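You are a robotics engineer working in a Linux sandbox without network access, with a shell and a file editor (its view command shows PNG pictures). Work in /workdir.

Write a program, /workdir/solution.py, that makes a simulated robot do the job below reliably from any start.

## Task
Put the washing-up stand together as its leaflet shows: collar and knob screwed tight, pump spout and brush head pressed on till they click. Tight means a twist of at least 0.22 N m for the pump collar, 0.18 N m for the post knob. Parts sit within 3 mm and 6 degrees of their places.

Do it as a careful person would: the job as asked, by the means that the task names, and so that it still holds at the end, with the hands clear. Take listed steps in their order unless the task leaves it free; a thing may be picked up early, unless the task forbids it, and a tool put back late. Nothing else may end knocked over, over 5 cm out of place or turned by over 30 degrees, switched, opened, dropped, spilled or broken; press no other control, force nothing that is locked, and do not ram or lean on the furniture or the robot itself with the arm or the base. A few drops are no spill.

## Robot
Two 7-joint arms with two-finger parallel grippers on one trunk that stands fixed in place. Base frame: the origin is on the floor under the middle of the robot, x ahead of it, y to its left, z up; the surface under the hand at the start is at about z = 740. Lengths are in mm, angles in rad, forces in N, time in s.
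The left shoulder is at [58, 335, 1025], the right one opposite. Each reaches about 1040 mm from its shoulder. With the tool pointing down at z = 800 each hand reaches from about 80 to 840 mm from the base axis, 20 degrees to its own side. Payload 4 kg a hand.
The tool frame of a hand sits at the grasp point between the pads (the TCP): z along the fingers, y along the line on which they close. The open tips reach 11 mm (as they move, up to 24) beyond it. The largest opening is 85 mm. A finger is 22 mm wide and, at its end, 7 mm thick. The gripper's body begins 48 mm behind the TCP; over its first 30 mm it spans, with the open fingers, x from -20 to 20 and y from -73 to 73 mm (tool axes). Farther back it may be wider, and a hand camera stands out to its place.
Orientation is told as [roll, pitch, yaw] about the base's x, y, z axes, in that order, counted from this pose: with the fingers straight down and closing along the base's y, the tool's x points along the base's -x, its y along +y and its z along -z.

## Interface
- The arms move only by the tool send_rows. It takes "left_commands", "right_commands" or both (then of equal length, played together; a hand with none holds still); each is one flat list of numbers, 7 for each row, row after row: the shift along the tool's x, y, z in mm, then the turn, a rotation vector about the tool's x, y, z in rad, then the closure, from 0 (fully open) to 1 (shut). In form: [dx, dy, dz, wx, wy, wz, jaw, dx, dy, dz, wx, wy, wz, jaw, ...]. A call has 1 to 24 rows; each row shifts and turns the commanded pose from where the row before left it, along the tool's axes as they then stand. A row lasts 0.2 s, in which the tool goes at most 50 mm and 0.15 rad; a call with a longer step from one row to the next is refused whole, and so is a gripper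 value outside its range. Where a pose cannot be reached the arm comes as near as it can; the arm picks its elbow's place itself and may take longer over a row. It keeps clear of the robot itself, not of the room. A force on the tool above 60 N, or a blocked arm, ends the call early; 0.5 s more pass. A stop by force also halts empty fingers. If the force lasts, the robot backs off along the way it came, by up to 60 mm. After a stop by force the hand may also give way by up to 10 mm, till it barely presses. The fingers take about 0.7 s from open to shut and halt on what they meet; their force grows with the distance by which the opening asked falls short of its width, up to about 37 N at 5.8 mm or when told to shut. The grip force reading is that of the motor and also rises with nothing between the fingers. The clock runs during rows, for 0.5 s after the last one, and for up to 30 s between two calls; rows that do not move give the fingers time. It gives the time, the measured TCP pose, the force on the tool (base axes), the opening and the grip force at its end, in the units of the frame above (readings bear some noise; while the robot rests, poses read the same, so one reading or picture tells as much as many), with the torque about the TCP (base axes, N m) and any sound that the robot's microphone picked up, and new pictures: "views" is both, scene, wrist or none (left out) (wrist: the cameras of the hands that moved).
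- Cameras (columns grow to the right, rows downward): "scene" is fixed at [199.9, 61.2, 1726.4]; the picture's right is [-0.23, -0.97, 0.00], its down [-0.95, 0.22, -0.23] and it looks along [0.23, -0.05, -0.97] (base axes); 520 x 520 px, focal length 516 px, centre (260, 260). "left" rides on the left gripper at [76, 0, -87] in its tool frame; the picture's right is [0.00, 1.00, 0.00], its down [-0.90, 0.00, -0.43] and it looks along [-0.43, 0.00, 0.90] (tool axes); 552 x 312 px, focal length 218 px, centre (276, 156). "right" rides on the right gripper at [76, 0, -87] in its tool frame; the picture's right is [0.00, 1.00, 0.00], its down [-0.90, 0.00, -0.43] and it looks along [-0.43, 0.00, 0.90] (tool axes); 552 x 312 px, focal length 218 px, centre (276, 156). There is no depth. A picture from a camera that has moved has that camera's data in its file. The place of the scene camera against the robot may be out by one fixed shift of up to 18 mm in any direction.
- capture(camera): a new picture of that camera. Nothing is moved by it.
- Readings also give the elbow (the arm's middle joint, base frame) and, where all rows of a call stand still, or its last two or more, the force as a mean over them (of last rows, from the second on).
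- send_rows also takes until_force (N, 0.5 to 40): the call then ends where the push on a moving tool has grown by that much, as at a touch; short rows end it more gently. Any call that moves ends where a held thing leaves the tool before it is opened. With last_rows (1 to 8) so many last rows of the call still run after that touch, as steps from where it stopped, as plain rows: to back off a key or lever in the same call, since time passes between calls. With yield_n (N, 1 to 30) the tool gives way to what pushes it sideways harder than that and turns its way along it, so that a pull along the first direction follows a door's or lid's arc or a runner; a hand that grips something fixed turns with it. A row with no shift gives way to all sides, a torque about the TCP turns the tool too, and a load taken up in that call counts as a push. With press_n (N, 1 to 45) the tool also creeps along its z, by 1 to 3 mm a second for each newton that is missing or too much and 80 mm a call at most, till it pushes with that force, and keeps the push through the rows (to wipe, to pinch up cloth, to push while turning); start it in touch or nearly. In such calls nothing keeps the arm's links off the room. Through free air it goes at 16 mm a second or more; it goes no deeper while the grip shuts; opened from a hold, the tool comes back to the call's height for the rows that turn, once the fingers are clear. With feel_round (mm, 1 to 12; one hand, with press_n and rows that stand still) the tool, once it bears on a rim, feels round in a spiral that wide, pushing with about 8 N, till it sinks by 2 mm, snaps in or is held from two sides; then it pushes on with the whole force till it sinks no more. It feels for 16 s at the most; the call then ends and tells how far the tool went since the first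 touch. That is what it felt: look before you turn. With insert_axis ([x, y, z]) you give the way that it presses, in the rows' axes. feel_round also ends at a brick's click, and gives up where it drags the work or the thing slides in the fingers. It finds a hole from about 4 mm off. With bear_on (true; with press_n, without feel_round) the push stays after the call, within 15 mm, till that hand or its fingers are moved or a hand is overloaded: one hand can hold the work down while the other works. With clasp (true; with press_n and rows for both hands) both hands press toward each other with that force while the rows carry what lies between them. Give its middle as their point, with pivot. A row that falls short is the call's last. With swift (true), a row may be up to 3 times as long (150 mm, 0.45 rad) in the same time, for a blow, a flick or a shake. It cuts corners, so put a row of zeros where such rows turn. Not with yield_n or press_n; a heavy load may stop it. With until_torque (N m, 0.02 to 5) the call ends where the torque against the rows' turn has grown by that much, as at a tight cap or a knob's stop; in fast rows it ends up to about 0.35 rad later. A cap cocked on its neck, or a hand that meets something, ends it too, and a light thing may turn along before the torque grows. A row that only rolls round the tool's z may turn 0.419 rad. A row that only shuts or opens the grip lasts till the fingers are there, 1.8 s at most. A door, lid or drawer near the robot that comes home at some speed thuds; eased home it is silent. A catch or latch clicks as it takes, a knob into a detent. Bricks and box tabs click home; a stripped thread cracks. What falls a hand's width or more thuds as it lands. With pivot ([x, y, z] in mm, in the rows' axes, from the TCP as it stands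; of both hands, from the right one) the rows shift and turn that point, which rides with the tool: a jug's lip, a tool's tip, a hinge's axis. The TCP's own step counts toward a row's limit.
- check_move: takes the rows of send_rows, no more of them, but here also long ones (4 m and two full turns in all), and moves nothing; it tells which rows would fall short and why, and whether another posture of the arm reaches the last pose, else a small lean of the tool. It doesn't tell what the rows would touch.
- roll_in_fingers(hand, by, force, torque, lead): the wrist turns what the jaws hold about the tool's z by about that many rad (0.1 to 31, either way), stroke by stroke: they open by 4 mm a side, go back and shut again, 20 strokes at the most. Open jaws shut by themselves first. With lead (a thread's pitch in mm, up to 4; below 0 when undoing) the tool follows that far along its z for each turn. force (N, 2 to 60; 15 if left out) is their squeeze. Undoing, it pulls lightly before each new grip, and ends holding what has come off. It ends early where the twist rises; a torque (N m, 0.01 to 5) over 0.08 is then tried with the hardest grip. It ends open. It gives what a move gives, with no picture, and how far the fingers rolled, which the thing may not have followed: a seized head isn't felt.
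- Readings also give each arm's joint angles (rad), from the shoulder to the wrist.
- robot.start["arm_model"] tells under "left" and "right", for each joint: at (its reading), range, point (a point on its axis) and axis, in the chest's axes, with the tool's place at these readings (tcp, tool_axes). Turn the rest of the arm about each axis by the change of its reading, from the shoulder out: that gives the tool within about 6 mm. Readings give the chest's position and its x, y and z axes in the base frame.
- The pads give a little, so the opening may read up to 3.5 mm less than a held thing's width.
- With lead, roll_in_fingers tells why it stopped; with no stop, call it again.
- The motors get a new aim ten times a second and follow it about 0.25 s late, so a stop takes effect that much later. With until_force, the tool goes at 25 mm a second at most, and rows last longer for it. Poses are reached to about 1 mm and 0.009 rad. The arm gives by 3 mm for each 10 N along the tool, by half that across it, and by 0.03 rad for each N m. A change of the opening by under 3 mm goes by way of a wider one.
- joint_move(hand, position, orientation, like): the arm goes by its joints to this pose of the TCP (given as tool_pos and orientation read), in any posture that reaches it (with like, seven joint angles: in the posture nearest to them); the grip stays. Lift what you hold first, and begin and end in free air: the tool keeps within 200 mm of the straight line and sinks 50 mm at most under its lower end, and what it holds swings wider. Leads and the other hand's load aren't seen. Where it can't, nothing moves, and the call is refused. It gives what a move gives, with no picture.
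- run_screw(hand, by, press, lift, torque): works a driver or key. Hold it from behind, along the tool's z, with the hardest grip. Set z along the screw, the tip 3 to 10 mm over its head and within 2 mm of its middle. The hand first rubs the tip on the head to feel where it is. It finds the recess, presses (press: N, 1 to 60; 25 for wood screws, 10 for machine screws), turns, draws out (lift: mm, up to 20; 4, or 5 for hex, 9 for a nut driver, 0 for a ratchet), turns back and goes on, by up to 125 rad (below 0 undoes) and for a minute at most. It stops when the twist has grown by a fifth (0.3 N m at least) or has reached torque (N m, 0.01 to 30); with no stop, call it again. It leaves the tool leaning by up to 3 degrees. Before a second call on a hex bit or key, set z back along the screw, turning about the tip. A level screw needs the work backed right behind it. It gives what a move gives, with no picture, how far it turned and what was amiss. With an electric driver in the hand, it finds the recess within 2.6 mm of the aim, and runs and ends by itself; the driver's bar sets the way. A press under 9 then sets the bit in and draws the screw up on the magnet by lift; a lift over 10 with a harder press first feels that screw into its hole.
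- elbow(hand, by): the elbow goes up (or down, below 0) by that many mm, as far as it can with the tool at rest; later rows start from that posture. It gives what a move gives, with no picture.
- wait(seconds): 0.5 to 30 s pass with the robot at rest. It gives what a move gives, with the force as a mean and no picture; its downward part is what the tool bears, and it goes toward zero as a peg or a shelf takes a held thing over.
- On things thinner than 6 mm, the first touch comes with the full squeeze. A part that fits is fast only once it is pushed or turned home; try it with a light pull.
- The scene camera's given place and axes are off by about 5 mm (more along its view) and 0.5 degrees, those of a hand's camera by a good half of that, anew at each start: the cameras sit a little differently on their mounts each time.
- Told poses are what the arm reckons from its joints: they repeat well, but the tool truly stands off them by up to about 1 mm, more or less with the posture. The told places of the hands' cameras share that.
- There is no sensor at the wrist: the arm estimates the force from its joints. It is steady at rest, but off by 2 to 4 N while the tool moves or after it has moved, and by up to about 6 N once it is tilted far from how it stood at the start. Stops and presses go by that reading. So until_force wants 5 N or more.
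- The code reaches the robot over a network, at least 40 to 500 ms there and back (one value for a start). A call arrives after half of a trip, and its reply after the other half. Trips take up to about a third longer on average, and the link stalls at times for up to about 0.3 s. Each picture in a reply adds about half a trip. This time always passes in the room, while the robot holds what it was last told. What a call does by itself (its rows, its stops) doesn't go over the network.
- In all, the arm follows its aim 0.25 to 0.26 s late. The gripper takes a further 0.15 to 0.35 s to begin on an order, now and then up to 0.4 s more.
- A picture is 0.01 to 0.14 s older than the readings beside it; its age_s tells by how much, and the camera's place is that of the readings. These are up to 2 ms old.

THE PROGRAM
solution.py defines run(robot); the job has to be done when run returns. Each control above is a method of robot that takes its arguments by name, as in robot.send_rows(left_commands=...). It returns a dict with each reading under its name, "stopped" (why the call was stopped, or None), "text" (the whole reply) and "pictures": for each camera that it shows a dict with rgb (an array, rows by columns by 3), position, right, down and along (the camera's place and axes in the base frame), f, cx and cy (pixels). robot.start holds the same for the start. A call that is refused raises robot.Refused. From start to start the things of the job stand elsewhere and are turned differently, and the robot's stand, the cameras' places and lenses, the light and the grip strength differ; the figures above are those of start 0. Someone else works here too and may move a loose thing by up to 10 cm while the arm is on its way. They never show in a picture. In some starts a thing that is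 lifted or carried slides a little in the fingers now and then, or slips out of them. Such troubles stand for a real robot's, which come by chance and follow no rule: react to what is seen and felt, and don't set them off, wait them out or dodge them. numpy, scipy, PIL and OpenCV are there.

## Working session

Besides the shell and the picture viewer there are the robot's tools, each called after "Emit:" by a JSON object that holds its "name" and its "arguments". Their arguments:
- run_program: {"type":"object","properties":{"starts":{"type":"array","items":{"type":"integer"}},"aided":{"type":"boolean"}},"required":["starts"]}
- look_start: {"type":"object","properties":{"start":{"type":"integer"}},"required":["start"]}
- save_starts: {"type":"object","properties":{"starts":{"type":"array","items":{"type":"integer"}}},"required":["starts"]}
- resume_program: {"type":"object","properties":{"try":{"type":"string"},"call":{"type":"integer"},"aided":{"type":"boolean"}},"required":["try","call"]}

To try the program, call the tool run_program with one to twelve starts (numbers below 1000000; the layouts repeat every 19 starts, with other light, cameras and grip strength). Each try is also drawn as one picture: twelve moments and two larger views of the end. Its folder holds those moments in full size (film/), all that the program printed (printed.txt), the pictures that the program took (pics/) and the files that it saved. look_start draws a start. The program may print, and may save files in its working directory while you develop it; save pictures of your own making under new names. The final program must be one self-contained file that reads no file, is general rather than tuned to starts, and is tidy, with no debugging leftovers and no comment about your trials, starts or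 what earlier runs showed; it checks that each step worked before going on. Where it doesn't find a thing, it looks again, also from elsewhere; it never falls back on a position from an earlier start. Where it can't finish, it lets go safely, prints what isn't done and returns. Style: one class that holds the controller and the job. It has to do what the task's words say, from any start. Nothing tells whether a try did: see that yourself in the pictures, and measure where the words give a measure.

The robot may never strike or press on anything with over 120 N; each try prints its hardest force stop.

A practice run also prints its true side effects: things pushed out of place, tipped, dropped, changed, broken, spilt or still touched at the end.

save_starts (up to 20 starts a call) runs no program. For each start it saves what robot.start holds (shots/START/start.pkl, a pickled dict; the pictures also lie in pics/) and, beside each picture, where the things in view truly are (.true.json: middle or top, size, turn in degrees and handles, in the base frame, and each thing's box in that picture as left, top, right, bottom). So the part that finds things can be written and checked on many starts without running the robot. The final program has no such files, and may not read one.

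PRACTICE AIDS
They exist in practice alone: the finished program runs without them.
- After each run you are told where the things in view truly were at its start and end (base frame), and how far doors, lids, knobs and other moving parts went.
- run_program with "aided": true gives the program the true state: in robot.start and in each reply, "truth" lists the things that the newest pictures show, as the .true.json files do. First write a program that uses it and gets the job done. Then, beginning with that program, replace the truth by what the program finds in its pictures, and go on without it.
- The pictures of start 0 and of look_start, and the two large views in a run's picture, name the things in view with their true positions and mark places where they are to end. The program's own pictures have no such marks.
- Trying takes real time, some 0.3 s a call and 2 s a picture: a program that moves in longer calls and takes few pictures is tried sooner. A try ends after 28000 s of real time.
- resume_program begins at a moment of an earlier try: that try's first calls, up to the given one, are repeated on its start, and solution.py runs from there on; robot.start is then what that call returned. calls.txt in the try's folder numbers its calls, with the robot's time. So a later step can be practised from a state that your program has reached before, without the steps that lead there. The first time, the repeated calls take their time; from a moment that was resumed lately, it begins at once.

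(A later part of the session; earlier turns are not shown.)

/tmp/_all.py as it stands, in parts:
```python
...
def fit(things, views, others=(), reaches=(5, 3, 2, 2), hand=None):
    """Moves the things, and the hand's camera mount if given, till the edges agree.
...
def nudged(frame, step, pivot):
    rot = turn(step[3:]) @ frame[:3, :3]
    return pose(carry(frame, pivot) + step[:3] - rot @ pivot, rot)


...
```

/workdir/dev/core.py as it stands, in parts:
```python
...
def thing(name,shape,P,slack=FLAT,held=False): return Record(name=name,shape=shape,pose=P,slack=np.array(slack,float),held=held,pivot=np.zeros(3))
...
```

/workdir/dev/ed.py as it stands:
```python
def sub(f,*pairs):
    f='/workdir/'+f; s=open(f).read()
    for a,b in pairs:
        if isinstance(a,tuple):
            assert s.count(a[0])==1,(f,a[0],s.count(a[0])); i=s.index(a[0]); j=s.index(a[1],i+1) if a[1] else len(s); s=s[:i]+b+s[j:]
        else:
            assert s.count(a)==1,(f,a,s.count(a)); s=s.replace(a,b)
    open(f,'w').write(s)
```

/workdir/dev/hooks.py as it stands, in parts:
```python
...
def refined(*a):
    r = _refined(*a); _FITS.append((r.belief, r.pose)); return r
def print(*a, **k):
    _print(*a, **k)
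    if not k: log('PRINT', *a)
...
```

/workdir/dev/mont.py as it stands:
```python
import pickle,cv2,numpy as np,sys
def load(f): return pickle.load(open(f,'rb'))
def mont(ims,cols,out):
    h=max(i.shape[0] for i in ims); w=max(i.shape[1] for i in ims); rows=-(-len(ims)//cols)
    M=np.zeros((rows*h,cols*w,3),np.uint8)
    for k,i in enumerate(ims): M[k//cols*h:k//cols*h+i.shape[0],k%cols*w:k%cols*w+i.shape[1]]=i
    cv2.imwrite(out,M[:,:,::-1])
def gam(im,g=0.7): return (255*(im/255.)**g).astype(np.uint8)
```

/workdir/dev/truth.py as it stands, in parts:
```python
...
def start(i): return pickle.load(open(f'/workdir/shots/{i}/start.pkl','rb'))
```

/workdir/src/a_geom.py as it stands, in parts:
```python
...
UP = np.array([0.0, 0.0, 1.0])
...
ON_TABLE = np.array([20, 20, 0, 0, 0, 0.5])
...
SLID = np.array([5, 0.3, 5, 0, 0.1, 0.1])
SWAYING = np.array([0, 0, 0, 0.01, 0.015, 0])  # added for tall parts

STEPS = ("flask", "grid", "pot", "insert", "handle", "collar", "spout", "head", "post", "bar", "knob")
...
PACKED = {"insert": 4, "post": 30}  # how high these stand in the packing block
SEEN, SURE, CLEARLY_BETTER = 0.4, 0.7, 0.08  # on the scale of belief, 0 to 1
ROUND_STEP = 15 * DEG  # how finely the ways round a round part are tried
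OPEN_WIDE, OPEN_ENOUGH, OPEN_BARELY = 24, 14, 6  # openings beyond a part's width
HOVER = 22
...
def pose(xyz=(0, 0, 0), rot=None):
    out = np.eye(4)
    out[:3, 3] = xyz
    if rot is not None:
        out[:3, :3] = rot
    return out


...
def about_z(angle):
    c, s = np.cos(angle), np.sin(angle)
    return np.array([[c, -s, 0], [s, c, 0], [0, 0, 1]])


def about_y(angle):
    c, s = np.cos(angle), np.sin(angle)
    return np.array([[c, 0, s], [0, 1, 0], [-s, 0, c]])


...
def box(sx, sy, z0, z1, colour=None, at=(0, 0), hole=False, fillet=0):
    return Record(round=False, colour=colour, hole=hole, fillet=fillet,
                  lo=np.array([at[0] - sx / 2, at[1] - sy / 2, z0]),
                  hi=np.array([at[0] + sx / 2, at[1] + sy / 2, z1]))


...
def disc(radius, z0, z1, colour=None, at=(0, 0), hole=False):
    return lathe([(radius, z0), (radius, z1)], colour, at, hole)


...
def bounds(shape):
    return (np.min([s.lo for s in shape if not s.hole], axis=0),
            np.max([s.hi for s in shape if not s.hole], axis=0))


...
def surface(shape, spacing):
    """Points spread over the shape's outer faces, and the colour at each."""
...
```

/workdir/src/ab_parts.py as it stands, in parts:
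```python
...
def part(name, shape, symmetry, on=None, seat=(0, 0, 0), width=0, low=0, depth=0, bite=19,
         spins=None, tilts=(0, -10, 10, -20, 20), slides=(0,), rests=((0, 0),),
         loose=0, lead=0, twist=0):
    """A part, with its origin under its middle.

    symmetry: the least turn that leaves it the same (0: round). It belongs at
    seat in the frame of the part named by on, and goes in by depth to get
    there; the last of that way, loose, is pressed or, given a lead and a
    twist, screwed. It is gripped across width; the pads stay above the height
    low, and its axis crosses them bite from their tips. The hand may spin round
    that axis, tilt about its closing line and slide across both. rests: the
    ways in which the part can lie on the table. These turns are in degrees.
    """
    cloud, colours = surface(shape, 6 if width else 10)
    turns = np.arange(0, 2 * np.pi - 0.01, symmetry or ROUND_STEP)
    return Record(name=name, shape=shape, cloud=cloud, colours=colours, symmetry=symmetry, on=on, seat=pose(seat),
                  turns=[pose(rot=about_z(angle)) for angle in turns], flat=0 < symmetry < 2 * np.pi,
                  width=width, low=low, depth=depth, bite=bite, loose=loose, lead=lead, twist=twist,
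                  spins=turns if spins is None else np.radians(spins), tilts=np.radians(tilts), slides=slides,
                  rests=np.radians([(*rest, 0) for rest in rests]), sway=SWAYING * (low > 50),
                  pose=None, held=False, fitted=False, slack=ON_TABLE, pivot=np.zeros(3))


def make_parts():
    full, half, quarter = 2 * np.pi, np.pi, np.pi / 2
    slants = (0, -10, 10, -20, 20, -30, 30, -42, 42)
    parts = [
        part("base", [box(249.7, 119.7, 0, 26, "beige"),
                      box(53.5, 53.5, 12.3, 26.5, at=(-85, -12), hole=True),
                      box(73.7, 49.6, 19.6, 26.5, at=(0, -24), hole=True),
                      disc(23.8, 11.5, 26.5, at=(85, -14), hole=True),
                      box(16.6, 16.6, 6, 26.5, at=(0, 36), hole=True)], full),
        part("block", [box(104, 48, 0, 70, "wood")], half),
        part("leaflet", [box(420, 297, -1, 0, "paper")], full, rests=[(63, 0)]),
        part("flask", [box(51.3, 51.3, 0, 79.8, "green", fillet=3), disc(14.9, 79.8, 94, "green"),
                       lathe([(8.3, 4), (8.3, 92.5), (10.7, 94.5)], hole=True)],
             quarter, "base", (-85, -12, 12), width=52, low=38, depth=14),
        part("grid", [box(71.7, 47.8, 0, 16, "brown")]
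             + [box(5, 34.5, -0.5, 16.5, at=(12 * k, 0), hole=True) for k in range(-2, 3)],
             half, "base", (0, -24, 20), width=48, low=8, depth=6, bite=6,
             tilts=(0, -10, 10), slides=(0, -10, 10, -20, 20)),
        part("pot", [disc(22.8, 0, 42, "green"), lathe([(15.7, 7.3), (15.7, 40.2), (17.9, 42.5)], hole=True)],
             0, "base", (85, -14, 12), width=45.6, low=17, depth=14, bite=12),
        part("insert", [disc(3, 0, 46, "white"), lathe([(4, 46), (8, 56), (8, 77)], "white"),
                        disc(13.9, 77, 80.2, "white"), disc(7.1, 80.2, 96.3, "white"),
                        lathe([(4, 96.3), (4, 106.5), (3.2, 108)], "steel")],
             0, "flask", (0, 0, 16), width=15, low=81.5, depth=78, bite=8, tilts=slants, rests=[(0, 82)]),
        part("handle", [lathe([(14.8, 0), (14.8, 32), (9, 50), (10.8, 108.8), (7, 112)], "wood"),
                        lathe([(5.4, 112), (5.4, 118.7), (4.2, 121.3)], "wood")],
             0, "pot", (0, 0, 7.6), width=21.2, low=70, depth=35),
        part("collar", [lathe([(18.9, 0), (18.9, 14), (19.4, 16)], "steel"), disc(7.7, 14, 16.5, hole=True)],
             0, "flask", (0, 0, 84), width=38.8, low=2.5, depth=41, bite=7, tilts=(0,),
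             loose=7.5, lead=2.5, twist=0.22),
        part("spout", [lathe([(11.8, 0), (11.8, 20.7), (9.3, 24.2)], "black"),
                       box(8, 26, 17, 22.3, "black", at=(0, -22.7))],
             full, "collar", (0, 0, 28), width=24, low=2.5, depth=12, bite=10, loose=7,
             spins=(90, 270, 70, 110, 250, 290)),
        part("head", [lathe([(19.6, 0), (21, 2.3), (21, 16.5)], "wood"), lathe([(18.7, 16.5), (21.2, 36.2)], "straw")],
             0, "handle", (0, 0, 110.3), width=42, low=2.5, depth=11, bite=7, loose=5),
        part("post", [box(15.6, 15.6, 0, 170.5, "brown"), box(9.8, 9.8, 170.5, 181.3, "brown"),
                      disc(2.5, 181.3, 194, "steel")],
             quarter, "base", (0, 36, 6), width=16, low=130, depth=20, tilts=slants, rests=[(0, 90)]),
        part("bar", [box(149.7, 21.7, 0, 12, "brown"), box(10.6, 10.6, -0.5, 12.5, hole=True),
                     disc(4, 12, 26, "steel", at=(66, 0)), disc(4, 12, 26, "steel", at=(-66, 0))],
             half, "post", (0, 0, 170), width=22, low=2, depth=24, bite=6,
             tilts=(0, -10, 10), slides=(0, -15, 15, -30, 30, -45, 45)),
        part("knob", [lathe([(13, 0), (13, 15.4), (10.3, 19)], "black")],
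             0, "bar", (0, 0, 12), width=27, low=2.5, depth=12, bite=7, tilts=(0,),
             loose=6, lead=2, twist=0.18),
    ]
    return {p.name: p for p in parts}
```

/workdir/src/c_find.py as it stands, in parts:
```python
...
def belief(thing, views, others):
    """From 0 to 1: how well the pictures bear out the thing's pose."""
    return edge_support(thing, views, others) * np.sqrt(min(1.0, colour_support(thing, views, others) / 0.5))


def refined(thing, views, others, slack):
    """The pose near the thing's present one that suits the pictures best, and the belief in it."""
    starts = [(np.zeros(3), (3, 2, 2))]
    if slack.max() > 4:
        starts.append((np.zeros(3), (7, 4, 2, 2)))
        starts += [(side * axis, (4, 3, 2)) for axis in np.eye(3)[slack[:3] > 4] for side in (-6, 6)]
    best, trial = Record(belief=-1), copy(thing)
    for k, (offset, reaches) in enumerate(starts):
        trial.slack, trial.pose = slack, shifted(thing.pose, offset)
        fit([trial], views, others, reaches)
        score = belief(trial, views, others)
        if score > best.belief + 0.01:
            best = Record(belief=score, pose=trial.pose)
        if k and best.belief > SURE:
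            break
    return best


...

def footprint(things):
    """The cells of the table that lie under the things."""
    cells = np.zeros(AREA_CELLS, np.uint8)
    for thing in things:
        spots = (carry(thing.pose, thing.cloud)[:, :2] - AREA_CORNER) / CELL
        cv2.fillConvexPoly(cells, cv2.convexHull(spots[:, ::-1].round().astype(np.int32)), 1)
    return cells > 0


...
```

```bash
cd /workdir && grep -E '^  #[0-9]+ [0-9]+s [a-z_]* ?l' runs/019_start51/log.txt | cut -c1-210 | tr -s ' ' | head -24; python3 - <<'P'
import pickle,numpy as np
np.set_printoptions(precision=3,suppress=True,linewidth=200)
import sys; sys.path.insert(0,'dev')
from mont import load
st=load('shots/0/start.pkl')
for h in ('left','right'):
    print(h,{k:np.round(v,3).tolist() for k,v in st['arm_model'][h].items()})
P
ls shots
```

```text
 #3 14s l 23r | 416.1 288.6 1081.7 | 0.1 -0.2 134.2 F 0 1 -1 Tz -0.13 g 85.2 el 372
 #4 19s l 23r | 430.1 210.4 1045.0 | 0.1 0.0 -90.0 F -1 1 0 Tz -0.02 g 85.2 el 357
 #5 20s elbow l by=100 | 430.0 210.4 1045.2 | 0.1 0.0 -90.1 F -1 0 0 Tz -0.01 g 85.2 el 357 left hand out of reach, approached as far as the arm can: row 1
 #8 26s l 16r | 430.6 210.2 1045.1 | 0.0 -0.1 -179.9 F -1 -2 0 Tz 0.03 g 85.2 el 412
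 #9 30s l 16r | 430.3 210.6 1045.3 | 0.0 0.3 89.9 F 1 -1 -1 Tz 0.11 g 85.2 el 490
 #10 33s elbow l by=100 | 430.1 210.3 1045.2 | 0.0 0.1 89.9 F 0 -2 -1 Tz 0.08 g 85.2 el 364
 #13 39s l 18r | 399.4 339.7 1045.0 | 0.1 0.2 -179.8 F 0 -1 0 Tz 0.06 g 85.2 el 339
 #16 44s l 11r | 590.7 340.2 1044.3 | -0.2 -0.2 -179.9 F -1 0 -1 Tz 0.21 g 85.2 el 412
 #17 46s elbow l by=100 | 590.6 340.4 1044.8 | -0.2 -0.1 -179.9 F -1 -1 0 Tz 0.16 g 85.2 el 393 left hand out of reach, approached as far as the arm can: row 1
 #20 51s l 12r | 590.0 130.4 1045.6 | 0.0 -0.1 -180.0 F 0 0 -1 Tz -0.05 g 85.2 el 338
 #21 52s elbow l by=100 | 590.0 130.4 1045.5 | 0.0 -0.1 -180.0 F 0 0 -1 Tz -0.02 g 85.2 el 338 left hand out of reach, approached as far as the arm can: row 1
 #24 57s l 11r | 399.2 130.9 1044.2 | 0.2 0.4 -179.9 F 0 0 1 Tz -0.03 g 85.2 el 380
 #25 58s elbow l by=100 | 399.0 130.4 1044.7 | 0.2 0.3 -180.0 F 0 0 0 Tz -0.12 g 85.2 el 342 left hand out of reach, approached as far as the arm can: row 1
 #28 64s l 16r | 420.7 369.8 1250.3 | -0.1 -0.3 179.9 F 1 -1 0 Tz 0.05 g 85.2 el 398
 #29 67s elbow l by=100 | 420.8 368.8 1250.2 | -0.2 -0.2 179.9 F 0 0 0 Tz 0.01 g 85.2 el 351 left hand out of reach, approached as far as the arm can: row 1
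 #63 171s l 14r | 519.3 227.9 1107.5 | 0.1 -0.2 99.0 F 0 0 0 Tz 0.15 g 85.2 el 381
 #64 174s l 13r | 565.7 163.0 830.4 | -0.1 -0.1 64.2 F 1 -1 0 Tz 0.09 g 85.2 el 375
 #65 176s elbow l by=100 | 565.9 163.0 830.7 | -0.1 -0.1 64.2 F 0 -2 0 Tz 0.11 g 85.2 el 348 left hand out of reach, approached as far as the arm can: row 1
 #68 181s l 13r | 568.2 102.2 830.2 | 0.1 0.1 121.4 F 1 0 -1 Tz -0.02 g 85.2 el 342
 #69 182s elbow l by=100 | 568.3 102.3 830.5 | 0.1 0.1 121.4 F 1 0 -1 Tz -0.03 g 85.2 el 342 left hand out of reach, approached as far as the arm can: row 1
 #72 188s l 15r | 563.4 162.0 829.6 | 0.1 0.2 -163.9 F 1 -1 0 Tz 0.19 g 85.2 el 360
 #73 189s elbow l by=100 | 563.5 161.8 829.7 | 0.1 0.2 -163.9 F 0 -2 0 Tz 0.25 g 85.2 el 351 left hand out of reach, approached as far as the arm can: row 1
 #76 195s l 13r | 568.2 102.8 830.4 | 0.1 0.2 -106.8 F 3 -2 0 Tz 0.04 g 85.2 el 343
 #77 196s elbow l by=100 | 568.3 103.1 830.6 | 0.1 0.2 -106.8 F 1 -1 -1 Tz 0.05 g 85.2 el 343 left hand out of reach, approached as far as the arm can: row 1
0
1
10
11
12
13
14
15
16
17
18
2
3
4
5
6
7
8
9Traceback (most recent call last):
  File "<stdin>", line 7, in <module>
    return _wrapfunc(a, 'round', decimals=decimals, out=out)
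    return _wrapit(obj, method, *args, **kwds)
    result = getattr(arr, method)(*args, **kwds)
numpy._core._exceptions._UFuncOutputCastingError: Cannot cast ufunc 'multiply' output from dtype('float64') to dtype('bool') with casting rule 'same_kind'
```

```bash
cd /workdir && python3 - <<'P'
import pickle,numpy as np
np.set_printoptions(precision=3,suppress=True,linewidth=200)
import sys; sys.path.insert(0,'dev')
from mont import load
st=load('shots/0/start.pkl')
for h in ('left','right'):
    print(h,st['arm_model'][h])
for i in range(19):
    st=load(f'shots/{i}/start.pkl')
    print(i,np.round(st['left_tool_pos']).astype(int),np.round(st['left_orientation'][2],1),np.round(st['left_joint angles'],2),np.round(st['left_elbow']).astype(int),'|',np.round(st['right_joint angles'],2))
P
head -5 runs/019_start51/calls.txt | cut -c1-200; ls runs/019_start51 | grep -v '^v[0-9]' | tr '\n' ' '
```

```text
left {'at': [-0.33091, 0.25883, -0.54681, 1.52838, 0.13544, 1.3933, 2.91662], 'range': [[-3.05433, 3.05433], [-2.19911, 2.19911], [-3.05433, 3.05433], [0.03491, 2.53073], [-3.05433, 3.05433], [-2.04204, 2.04204], [-3.05433, 3.05433]], 'point': [[60.0, 330.0, -128.4], [58.3, 335.1, 0.0], [107.1, 358.6, 203.4], [156.8, 369.9, 407.6], [355.5, 317.9, 371.4], [457.0, 294.5, 352.6], [456.8, 294.3, 185.2]], 'axis': [[0.0, 0.0, -1.0], [-0.3249, 0.9457, 0.0], [0.2421, 0.0832, 0.9667], [0.1978, 0.9712, -0.1331], [0.9593, -0.2197, -0.1775], [0.2232, 0.9748, -0.0003], [-0.0011, 0.0, -1.0]], 'slides': [False, False, False, False, False, False, False], 'tcp': [456.7, 294.3, 43.1], 'tool_axes': [[-1.0, 0.0001, 0.0011], [0.0001, 1.0, 0.0], [-0.0011, 0.0, -1.0]]}
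right {'at': [-0.09634, 0.33179, -0.74421, 1.49557, 0.22602, 1.40202, 2.48273], 'range': [[-3.05433, 3.05433], [-2.19911, 2.19911], [-3.05433, 3.05433], [0.03491, 2.53073], [-3.05433, 3.05433], [-2.04204, 2.04204], [-3.05433, 3.05433]], 'point': [[60.0, -330.0, -128.4], [59.5, -335.3, 0.0], [127.1, -348.3, 198.9], [191.7, -349.8, 399.2], [350.6, -219.0, 365.6], [433.1, -155.0, 347.8], [433.0, -154.9, 180.4]], 'axis': [[0.0, 0.0, 1.0], [0.0962, 0.9954, 0.0], [-0.3243, 0.0314, -0.9454], [-0.5667, 0.7938, 0.2207], [-0.7797, -0.6032, 0.168], [-0.612, 0.7909, -0.0002], [-0.0002, 0.0001, 1.0]], 'slides': [False, False, False, False, False, False, False], 'tcp': [433.0, -154.9, 38.3], 'tool_axes': [[-1.0, 0.0003, -0.0002], [0.0003, 1.0, -0.0001], [0.0002, -0.0001, -1.0]]}
0 [ 457  294 1068] 0.0 [-0.33  0.26 -0.55  1.53  0.14  1.39  2.92] [ 157  370 1432] | [-0.1   0.33 -0.74  1.5   0.22  1.4   2.48]
1 [ 470  273 1038] 0.0 [-0.3   0.33 -0.6   1.56  0.19  1.32  2.82] [ 183  375 1425] | [ 0.    0.36 -0.67  1.48  0.22  1.39  2.46]
2 [ 399  228 1114] 0.0 [-0.15  0.12 -0.51  1.52  0.06  1.51  2.79] [ 108  344 1443] | [-0.07  0.32 -0.75  1.33  0.22  1.57  2.49]
3 [ 494  357 1019] 0.0 [ 0.67  0.48  1.13  1.58 -0.44  1.36 -2.64] [ 222  213 1395] | [ 0.27  0.35 -0.4   1.19  0.14  1.62  2.5 ]
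4 [ 473  266 1103] 0.0 [-0.56  0.46 -1.16  1.36  0.42  1.59  2.6 ] [ 208  434 1405] | [-0.02  0.35 -0.7   1.43  0.22  1.44  2.46]
5 [ 484  246 1050] 0.0 [-0.23  0.36 -0.6   1.47  0.2   1.37  2.76] [ 200  369 1420] | [ 0.07  0.38 -0.63  1.42  0.22  1.41  2.44]
6 [ 500  379 1028] 0.0 [ 0.52  0.44  0.95  1.53 -0.36  1.36 -2.68] [ 222  247 1404] | [ 0.72  0.27 -0.03  1.28  0.01  1.59  2.39]
7 [ 456  296 1058] 0.0 [-0.17  0.23 -0.32  1.57  0.08  1.35  2.98] [ 153  352 1435] | [ 0.12  0.56 -0.52  1.25  0.27  1.4   2.52]
8 [ 434  328 1094] 0.0 [-0.92  0.41 -1.35  1.52  0.4   1.53  2.71] [ 151  465 1413] | [0.8  0.37 0.   1.44 0.   1.33 2.34]
9 [ 475  265 1062] 0.0 [-0.12  0.29 -0.36  1.48  0.1   1.38  2.89] [ 177  350 1429] | [ 0.38  0.38 -0.29  1.2   0.11  1.58  2.5 ]
10 [ 486  243 1067] 0.0 [-0.09  0.33 -0.41  1.42  0.13  1.42  2.82] [ 194  348 1423] | [ 0.02  0.55 -0.63  1.28  0.32  1.41  2.51]
11 [ 482  251 1021] 0.0 [-0.16  0.36 -0.48  1.55  0.17  1.28  2.8 ] [ 201  359 1420] | [-0.02  0.35 -0.69  1.46  0.22  1.4   2.46]
12 [ 411  206 1094] 0.0 [ 0.03  0.16 -0.37  1.54  0.06  1.45  2.74] [ 126  334 1440] | [ 0.32  0.35 -0.32  1.2   0.11  1.61  2.52]
13 [ 439  436 1101] 0.0 [ 0.06  0.2   0.42  1.48 -0.08  1.49 -2.78] [ 144  331 1437] | [ 0.78  0.3   0.02  1.35 -0.01  1.5   2.39]
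14 [ 497  218 1047] 0.0 [-0.06  0.39 -0.46  1.41  0.18  1.38  2.74] [ 216  346 1415] | [-0.09  0.54 -0.76  1.29  0.37  1.45  2.5 ]
15 [ 512  182 1027] 0.0 [-0.18  0.55 -0.84  1.37  0.4   1.4   2.49] [ 270  376 1387] | [-0.39  0.58 -1.08  1.46  0.51  1.41  2.44]
16 [ 511  285 1027] 0.0 [-0.45  0.5  -0.88  1.45  0.39  1.37  2.7 ] [ 235  424 1396] | [ 0.01  0.35 -0.64  1.5   0.21  1.36  2.48]
17 [ 509  368 1098] 0.0 [ 0.56  0.44  1.04  1.32 -0.38  1.59 -2.71] [ 221  241 1403] | [ 0.41  0.42 -0.27  1.34  0.11  1.4   2.47]
18 [ 402  224 1116] 0.0 [-0.07  0.13 -0.42  1.51  0.05  1.52  2.79] [ 110  339 1443] | [ 0.66  0.29 -0.12  1.44  0.03  1.42  2.36]
1 4.1 s send_rows
2 8.1 s send_rows
3 13.6 s send_rows
4 19.0 s send_rows
5 20.2 s elbow
calls.txt cp_collar.pkl cp_flask.pkl cp_grid.pkl cp_handle.pkl cp_insert.pkl cp_pot.pkl cp_spout.pkl film film.png log.txt pics printed.txt solution.py 
```

Emit:
{"name": "save_starts", "arguments": {"starts": [51,38,41,44,45,46,47,49,50,52,53,56]}}

```text
shots/51: start.pkl, pics/000_scene.true.json, pics/000_right.true.json, pics/000_left.true.json
shots/38: start.pkl, pics/000_scene.true.json, pics/000_right.true.json, pics/000_left.true.json
shots/41: start.pkl, pics/000_scene.true.json, pics/000_right.true.json, pics/000_left.true.json
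shots/44: start.pkl, pics/000_scene.true.json, pics/000_right.true.json, pics/000_left.true.json
shots/45: start.pkl, pics/000_scene.true.json, pics/000_right.true.json, pics/000_left.true.json
shots/46: start.pkl, pics/000_scene.true.json, pics/000_right.true.json, pics/000_left.true.json
shots/47: start.pkl, pics/000_scene.true.json, pics/000_right.true.json, pics/000_left.true.json
shots/49: start.pkl, pics/000_scene.true.json, pics/000_right.true.json, pics/000_left.true.json
shots/50: start.pkl, pics/000_scene.true.json, pics/000_right.true.json, pics/000_left.true.json
shots/52: start.pkl, pics/000_scene.true.json, pics/000_right.true.json, pics/000_left.true.json
shots/53: start.pkl, pics/000_scene.true.json, pics/000_right.true.json, pics/000_left.true.json
shots/56: start.pkl, pics/000_scene.true.json, pics/000_right.true.json, pics/000_left.true.json
```

```bash
cd /workdir && python3 - <<'P'
import pickle,numpy as np
np.set_printoptions(precision=3,suppress=True,linewidth=200)
import sys; sys.path.insert(0,'dev')
from mont import load
for i in [51, 38, 41, 44, 45, 46, 47, 49, 50, 52, 53, 56]:
    st=load(f'shots/{i}/start.pkl')
    print(i,np.round(st['left_tool_pos']).astype(int),np.round(st['left_orientation'][2],1),np.round(st['left_joint angles'],2),np.round(st['left_elbow']).astype(int),'|',np.round(st['right_joint angles'],2), st['chest position'])
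P
grep -nE '^  #[0-9]+ [0-9]+s [a-z_]* ?l' runs/019_start51/log.txt | awk '{for(i=1;i<=NF;i++) if($i=="el"){e=$(i+1)}; if (e>425 || e<230) print}' | cut -c1-200 | tr -s ' ' | head -40
```

```text
51 [ 402  368 1117] 0.0 [ 1.85 -0.49  1.37  1.58  0.48  1.65  2.68] [ 123  513 1399] | [ 0.61  0.29 -0.16  1.52  0.05  1.34  2.37] [-0.1, -0.0, 1024.9]
38 [ 468  277 1102] 0.0 [-0.6   0.43 -1.14  1.38  0.39  1.57  2.64] [ 195  433 1410] | [ 0.3   0.37 -0.37  1.24  0.13  1.56  2.49] [-0.0, 0.0, 1024.8]
41 [ 512  362 1038] 0.0 [ 0.37  0.39  0.66  1.46 -0.24  1.37 -2.84] [ 216  277 1412] | [-0.04  0.54 -0.7   1.28  0.34  1.44  2.51] [0.1, -0.1, 1024.9]
44 [ 472  384 1078] 0.0 [ 0.21  0.26  0.46  1.48 -0.11  1.44 -2.89] [ 169  313 1431] | [ 0.06  0.38 -0.64  1.43  0.23  1.4   2.43] [0.0, -0.1, 1024.8]
45 [ 511  362 1071] 0.0 [ 0.52  0.43  0.93  1.38 -0.34  1.5  -2.75] [ 220  248 1405] | [ 0.06  0.58 -0.63  1.24  0.33  1.42  2.48] [-0.0, -0.3, 1024.7]
46 [ 468  417 1104] 0.0 [ 0.6   0.4   1.24  1.41 -0.38  1.59 -2.53] [ 206  242 1410] | [ 0.33  0.4  -0.38  1.32  0.15  1.44  2.44] [-0.0, 0.1, 1024.7]
47 [ 511  363 1087] 0.0 [ 0.52  0.42  0.94  1.34 -0.34  1.55 -2.75] [ 218  250 1406] | [ 0.09  0.34 -0.57  1.37  0.18  1.48  2.49] [-0.1, 0.1, 1024.9]
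49 [ 390  244 1106] 0.0 [-0.19  0.09 -0.48  1.58  0.04  1.48  2.84] [  92  342 1444] | [ 0.08  0.31 -0.56  1.35  0.16  1.53  2.52] [-0.2, 0.1, 1024.9]
50 [ 490  234 1040] 0.0 [-0.24  0.4  -0.67  1.46  0.25  1.36  2.69] [ 216  374 1413] | [ 0.08  0.37 -0.6   1.47  0.22  1.37  2.45] [0.0, -0.1, 1024.8]
52 [ 491  234 1041] 0.0 [-0.13  0.38 -0.52  1.46  0.19  1.35  2.75] [ 209  357 1417] | [-0.1   0.32 -0.74  1.43  0.21  1.48  2.5 ] [-0.0, 0.1, 1024.8]
53 [ 480  255 1029] 0.0 [-0.1   0.33 -0.39  1.54  0.13  1.3   2.84] [ 192  350 1424] | [-0.6   0.35 -1.29  1.5   0.34  1.54  2.46] [0.2, -0.0, 1024.8]
56 [ 479  405 1092] 0.0 [ 0.56  0.39  1.11  1.42 -0.35  1.54 -2.61] [ 205  251 1412] | [ 0.26  0.38 -0.44  1.29  0.16  1.51  2.46] [-0.0, -0.0, 1024.5]
10: #9 30s l 16r | 430.3 210.6 1045.3 | 0.0 0.3 89.9 F 1 -1 -1 Tz 0.11 g 85.2 el 490
81: #81 205s l 16r | 511.8 317.9 887.4 | -1.0 0.4 177.8 F 1 0 0 Tz 0.19 g 76.3 el 542 the left upper arm leant on something, up to 63 N hardest press of base, trunk or arm so far: 62 N stopped in ro
82: #82 206s l 2r | 511.2 317.9 917.4 | -1.0 0.4 177.8 F 0 1 -1 Tz 0.08 g 76.3 el 539 hardest press of base, trunk or arm so far: 62 N
93: #92 225s l 18r until_force=9 | 567.6 350.1 798.7 | -0.1 -0.1 178.9 F 2 0 2 Tz 0.18 g 76.3 el 451 hardest press of base, trunk or arm so far: 62 N
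94: #93 227s l 1r | 567.7 350.3 799.1 | -0.1 0.0 178.9 F 1 -1 0 Tz 0.16 g 52.1 el 451 hardest press of base, trunk or arm so far: 62 N
98: #96 230s l 3r | 568.5 350.7 820.7 | -0.1 0.0 178.9 F 0 -1 -3 Tz 0.14 g 52.1 el 452 hardest press of base, trunk or arm so far: 62 N
136: #123 287s elbow r by=100 | 327.7 184.1 799.1 | -0.1 -0.2 -96.9 F 0 1 0 Tz -0.27 g 72.5 el -68 right hand out of reach, approached as far as the arm can: row 1 hardest press of base, trunk or arm
140: #127 292s elbow r by=100 | 301.9 252.1 799.6 | 0.2 0.4 -96.4 F 0 -2 -1 Tz -0.11 g 72.5 el -16 right hand out of reach, approached as far as the arm can: row 1 hardest press of base, trunk or arm
222: #185 398s elbow r by=100 | 339.0 -4.6 801.2 | 0.0 39.9 156.4 F -1 2 0 Tz -0.46 g 39.1 el -30 right hand out of reach, approached as far as the arm can: row 1 hardest press of base, trunk or arm 
226: #189 403s elbow r by=100 | 411.5 -1.0 800.7 | -0.1 39.9 155.9 F -1 2 -1 Tz -0.44 g 39.1 el -37 right hand out of reach, approached as far as the arm can: row 1 hardest press of base, trunk or ar
256: #212 446s elbow r by=100 | 514.1 239.8 901.2 | 0.3 -42.1 93.2 F 0 -1 -2 Tz -0.18 g 29.4 el -158 right hand out of reach, approached as far as the arm can: row 1 hardest press of base, trunk or a
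348: #276 566s roll_in_fingers l by=1.9229999999999998 force=60 lead=2.5 torque=0.29700000000000004 | 548.8 218.5 865.8 | -0.3 -0.1 73.7 F 0 -1 1 Tz -0.09 g 58.0 el 488 hardest press of base, trunk o
349: #277 570s l 14r | 549.2 217.7 865.3 | -0.3 0.1 158.5 F 1 0 -1 Tz 0.19 g 58.0 el 450 hardest press of base, trunk or arm so far: 62 N
351: #279 583s roll_in_fingers l by=2.4 force=60 lead=2.5 torque=0.29700000000000004 | 549.1 218.5 864.4 | -0.3 -0.2 98.2 F 1 0 0 Tz 0.07 g 58.0 el 491 hardest press of base, trunk or arm so far: 62 
352: #280 588s l 23r | 549.3 218.5 864.8 | -0.2 -0.5 -123.9 F 0 0 0 Tz 0.07 g 58.0 el 427 hardest press of base, trunk or arm so far: 62 N
353: #281 597s roll_in_fingers l by=2.4 force=60 lead=2.5 torque=0.29700000000000004 | 548.9 218.6 864.0 | 0.2 0.1 98.6 F 0 0 0 Tz 0.13 g 57.7 el 494 hardest press of base, trunk or arm so far: 62 N 
354: #282 603s l 23r | 549.1 219.0 863.5 | 0.2 0.0 -124.2 F 0 0 1 Tz -0.01 g 57.7 el 433 hardest press of base, trunk or arm so far: 62 N
355: #283 612s roll_in_fingers l by=2.4 force=60 lead=2.5 torque=0.29700000000000004 | 548.8 217.9 862.7 | 0.1 -0.1 98.5 F 1 -1 0 Tz 0.17 g 58.0 el 494 hardest press of base, trunk or arm so far: 62 
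356: #284 617s l 23r | 549.1 217.8 862.7 | 0.1 0.0 -124.1 F 0 -1 -1 Tz 0.08 g 58.0 el 434 hardest press of base, trunk or arm so far: 62 N
357: #285 626s roll_in_fingers l by=2.4 force=60 lead=2.5 torque=0.29700000000000004 | 549.2 218.2 862.1 | -0.1 -0.1 98.3 F -1 0 0 Tz 0.06 g 57.7 el 495 hardest press of base, trunk or arm so far: 62
358: #286 632s l 23r | 549.3 217.8 861.7 | 0.2 0.1 -124.2 F 1 0 0 Tz 0.17 g 57.7 el 435 hardest press of base, trunk or arm so far: 62 N
359: #287 641s roll_in_fingers l by=2.4 force=60 lead=2.5 torque=0.29700000000000004 | 549.4 218.7 860.6 | 0.1 0.2 98.4 F 0 -1 -2 Tz -0.04 g 57.7 el 497 hardest press of base, trunk or arm so far: 62
360: #288 646s l 23r | 549.4 219.1 861.1 | 0.4 0.1 -124.1 F 1 -2 0 Tz -0.04 g 57.7 el 437 hardest press of base, trunk or arm so far: 62 N
361: #289 655s roll_in_fingers l by=2.4 force=60 lead=2.5 torque=0.29700000000000004 | 549.5 217.8 860.2 | -0.2 0.1 98.4 F 0 0 -1 Tz 0.02 g 57.7 el 496 hardest press of base, trunk or arm so far: 62 
362: #290 660s l 23r | 549.2 218.0 860.9 | 0.1 0.1 -124.2 F 1 0 -1 Tz 0.11 g 57.7 el 436 hardest press of base, trunk or arm so far: 62 N
363: #291 669s roll_in_fingers l by=2.4 force=60 lead=2.5 torque=0.29700000000000004 | 549.5 218.5 859.3 | 0.0 -0.4 98.5 F -1 -2 0 Tz 0.11 g 57.7 el 494 hardest press of base, trunk or arm so far: 62
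364: #292 675s l 23r | 548.8 218.5 860.6 | 0.2 -0.5 -124.2 F -1 -1 -1 Tz 0.08 g 57.7 el 439 hardest press of base, trunk or arm so far: 62 N
365: #293 689s roll_in_fingers l by=2.4 force=60 lead=2.5 torque=0.29700000000000004 | 549.7 218.0 861.2 | 0.0 -0.3 -154.1 F 0 -1 -1 Tz 0.25 g 57.7 el 457 hardest press of base, trunk or arm so far: 
366: #294 691s l 6r | 549.1 218.3 861.6 | 0.3 0.0 -123.7 F 0 -2 1 Tz 0.15 g 57.7 el 439 hardest press of base, trunk or arm so far: 62 N
367: #295 706s roll_in_fingers l by=0.8 force=60 lead=2.5 torque=0.35200000000000004 | 549.8 218.1 861.6 | 0.2 0.1 -133.7 F 1 0 -1 Tz 0.06 g 57.7 el 446 hardest press of base, trunk or arm so far: 62
368: #296 707s l 3r | 549.3 218.3 861.7 | 0.2 0.1 -124.0 F 1 -1 0 Tz 0.1 g 57.7 el 440 hardest press of base, trunk or arm so far: 62 N
369: #297 709s l 3r | 548.8 218.7 897.9 | 0.3 0.0 -124.0 F 2 -2 -1 Tz 0.03 g 57.7 el 440 hardest press of base, trunk or arm so far: 62 N
386: #307 726s l 15r | 438.7 432.6 810.7 | 0.1 -0.2 -141.8 F 1 0 1 Tz 0.0 g 47.7 el 503 hardest press of base, trunk or arm so far: 62 N
387: #308 728s elbow l by=100 | 438.7 432.8 810.5 | 0.0 0.0 -141.8 F 0 -2 -1 Tz 0.03 g 47.7 el 447 left hand out of reach, approached as far as the arm can: row 1 hardest press of base, trunk or arm 
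390: #311 732s l 6r | 471.7 498.8 810.3 | 0.0 0.0 -141.8 F -1 0 0 Tz 0.03 g 47.7 el 507 hardest press of base, trunk or arm so far: 62 N
391: #312 733s elbow l by=100 | 471.7 498.8 810.5 | 0.0 0.0 -141.8 F 1 -2 -1 Tz -0.01 g 47.7 el 487 left hand out of reach, approached as far as the arm can: row 1 hardest press of base, trunk or arm
395: #315 738s l 10r until_force=9 | 470.2 497.0 766.1 | 0.0 0.0 -143.8 F -1 -1 -1 Tz 0.18 g 47.7 el 509 hardest press of base, trunk or arm so far: 62 N
396: #316 740s l 1r | 470.1 497.0 765.9 | 0.0 0.0 -143.8 F 0 1 -2 Tz 0.15 g 23.6 el 509 hardest press of base, trunk or arm so far: 62 N
400: #319 743s l 3r | 469.8 497.6 788.1 | 0.0 0.0 -143.8 F 1 -2 1 Tz 0.16 g 23.6 el 506 hardest press of base, trunk or arm so far: 62 N
448: #352 803s l 20r | 420.4 369.6 1250.1 | -0.1 0.0 180.0 F 0 -1 0 Tz 0.14 g 66.3 el 463 hardest press of base, trunk or arm so far: 62 N
```

```bash
cd /workdir && cp -r src /tmp/src_019 && cp -r src src_019_backup && python3 - <<'P'
exec(open('dev/ed.py').read())
sub('src/a_geom.py',
('SWAYING = np.array([0, 0, 0, 0.01, 0.015, 0])  # added for tall parts\n',
 '''TUMBLED = np.array([10, 10, 10, 0.4, 0.4, 0.4])
SWAYING = np.array([0, 0, 0, 0.01, 0.015, 0])  # added for tall parts
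HOPS = np.array([6, 6, 6, 0.5, 0.5, 0.5])  # between the poses from which a wide fit sets out
'''),
('OPEN_WIDE, OPEN_ENOUGH', '''ANY_TILT = np.radians(sorted(range(-180, 180, 10), key=abs))
ANY_YAW = np.radians(range(0, 360, 30))
OPEN_WIDE, OPEN_ENOUGH'''),
)
sub('src/ab_parts.py',
('rests=((0, 0),),', 'rests=((0, 0), (90, 0), (180, 0)),'),
('''rests: the
    ways in which the part can lie on the table. These turns are in degrees.''',
 '''rests: the
    ways in which the part can lie on the table, as its lean and its spin, the
    usual one first. These turns are in degrees.'''),
(('    cloud, colours = surface(shape, 6', 'def make_parts'), '''    cloud, colours = surface(shape, 6 if width else 10)
    middle, turns = np.mean(bounds(shape), axis=0) * UP, np.arange(0, 2 * np.pi - 0.01, symmetry or ROUND_STEP)
    rests = [about_y(lean) @ about_z(spin) for lean, spin in np.radians(rests)]
    return Record(name=name, shape=shape, cloud=cloud, colours=colours, middle=middle, on=on, seat=pose(seat),
                  symmetry=symmetry, flat=0 < symmetry < 2 * np.pi, turns=[pose(rot=about_z(a)) for a in turns],
                  width=width, low=low, depth=depth, bite=bite, loose=loose, lead=lead, twist=twist,
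                  spins=turns if spins is None else np.radians(spins), tilts=np.radians(tilts), slides=slides,
                  rests=[pose(-np.append(rot[:2] @ middle, (cloud @ rot[2]).min()), rot) for rot in rests],
                  sway=SWAYING * (low > 50), pose=None, held=False, fitted=False, slack=ON_TABLE, pivot=np.zeros(3))


'''),
('''                      box(16.6, 16.6, 6, 26.5, at=(0, 36), hole=True)], full),''','''                      box(16.6, 16.6, 6, 26.5, at=(0, 36), hole=True)], full, rests=[(0, 0)]),'''),
('"wood")], half),','"wood")], half, rests=[(0, 0)]),'),
('rests=[(63, 0)]','rests=[(63, 90)]'),
('slides=(0, -10, 10, -20, 20)),','slides=(0, -10, 10, -20, 20), rests=[(0, 0), (90, 0), (90, 90)]),'),
('width=21.2, low=70, depth=35),','width=21.2, low=70, depth=35, rests=[(0, 0), (93, 0)]),'),
('rests=[(0, 82)]','rests=[(82, 0)]'),
('rests=[(0, 90)]','rests=[(90, 0)]'),
('''"steel"), disc(7.7, 14, 16.5, hole=True)],''','''"steel"), disc(7.7, 12, 16.5, hole=True),
                        disc(15.5, -0.5, 13.5, hole=True)],'''),
('spins=(90, 270, 70, 110, 250, 290)),','spins=(90, 270, 70, 110, 250, 290), rests=[(0, 0), (90, 13), (90, 167), (180, 0)]),'),
('slides=(0, -15, 15, -30, 30, -45, 45)),','slides=(0, -15, 15, -30, 30, -45, 45), rests=[(0, 0), (90, 90), (153, 90), (180, 0)]),'),
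)
sub('src/c_find.py',
(('    starts = [(np.zeros(3), (3, 2, 2))]','def footprint'),'''    starts = [(np.zeros(6), (3, 2, 2))]
    if slack.max() > 4:
        starts.append((np.zeros(6), (7, 4, 2, 2)))
        starts += [(side * hop, (4, 3, 2)) for hop in np.diag(HOPS)[slack > 0.7 * HOPS] for side in (-1, 1)]
    best, trial = Record(belief=-1), copy(thing)
    for k, (hop, reaches) in enumerate(starts):
        trial.slack, trial.pose = slack, nudged(thing.pose, hop, thing.middle)
        fit([trial], views, others, reaches)
        score = belief(trial, views, others)
        if score > best.belief + 0.01:
            best = Record(belief=score, pose=trial.pose)
        if k and best.belief > (CERTAIN if thing.held else SURE):
            break
    return best


def polished(thing, found, views, others, slack):
    """A doubtful find, refined again and again for as long as that raises the belief."""
    trial = copy(thing)
    while found.belief < SURE:
        trial.pose, trial.pivot = found.pose, thing.middle
        better = refined(trial, views, others, slack)
        if better.belief < found.belief + 0.02:
            break
        found = better
    return found


'''))
sub('src/a_geom.py',('SEEN, SURE, CLEARLY_BETTER = 0.4, 0.7, 0.08','SEEN, SURE, CERTAIN, CLEARLY_BETTER = 0.4, 0.7, 0.9, 0.08'))
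P
grep -n "HOLE_OVERRUN\|reach \* UP\|- reach" src/a_geom.py; grep -n "resting\|bounds(" src/*.py dev/hooks.py | cut -c1-150
```

```text
23:HOLE_OVERRUN = 0.5  # holes stand this far out of the face that they open
199:    reach = HOLE_OVERRUN if solid.hole else 0
201:        ends = np.array([solid.lo + solid.fillet, solid.hi - solid.fillet - reach * UP])
210:    for k, (r, z) in enumerate(zip(solid.r, np.minimum(solid.z, solid.z[-1] - reach))):
src/a_geom.py:152:def bounds(shape):
src/ab_parts.py:20:    middle, turns = np.mean(bounds(shape), axis=0) * UP, np.arange(0, 2 * np.pi - 0.01, symmetry or ROUND_STEP)
src/b_fit.py:57:    spacing = 2.5 * max(np.linalg.norm(eye - np.mean(bounds(thing.shape), axis=0)), 60) / view.focal
src/c_find.py:60:    """Points that show the resting shape's colours (weights above 0) and points beside it that don't."""
src/f_job.py:55:            yield likely_poses(thing, resting(thing, tilt), views, 5, yaws)
src/g_grasp.py:70:            rest = resting(thing, tilt)
src/h_fit.py:118:        offset, middle = inverse(thing.pose) @ free.pose, np.mean(bounds(thing.shape), axis=0)
src/h_fit.py:169:            place = pose(spot, about_z(yaw_of(self.tool(hand) @ thing.pose))) @ resting(thing, np.zeros(3))
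dev/hooks.py:39:        t = s.T.get(TN[p.name]); c = carry(q, np.mean(bounds(p.shape), 0))
```

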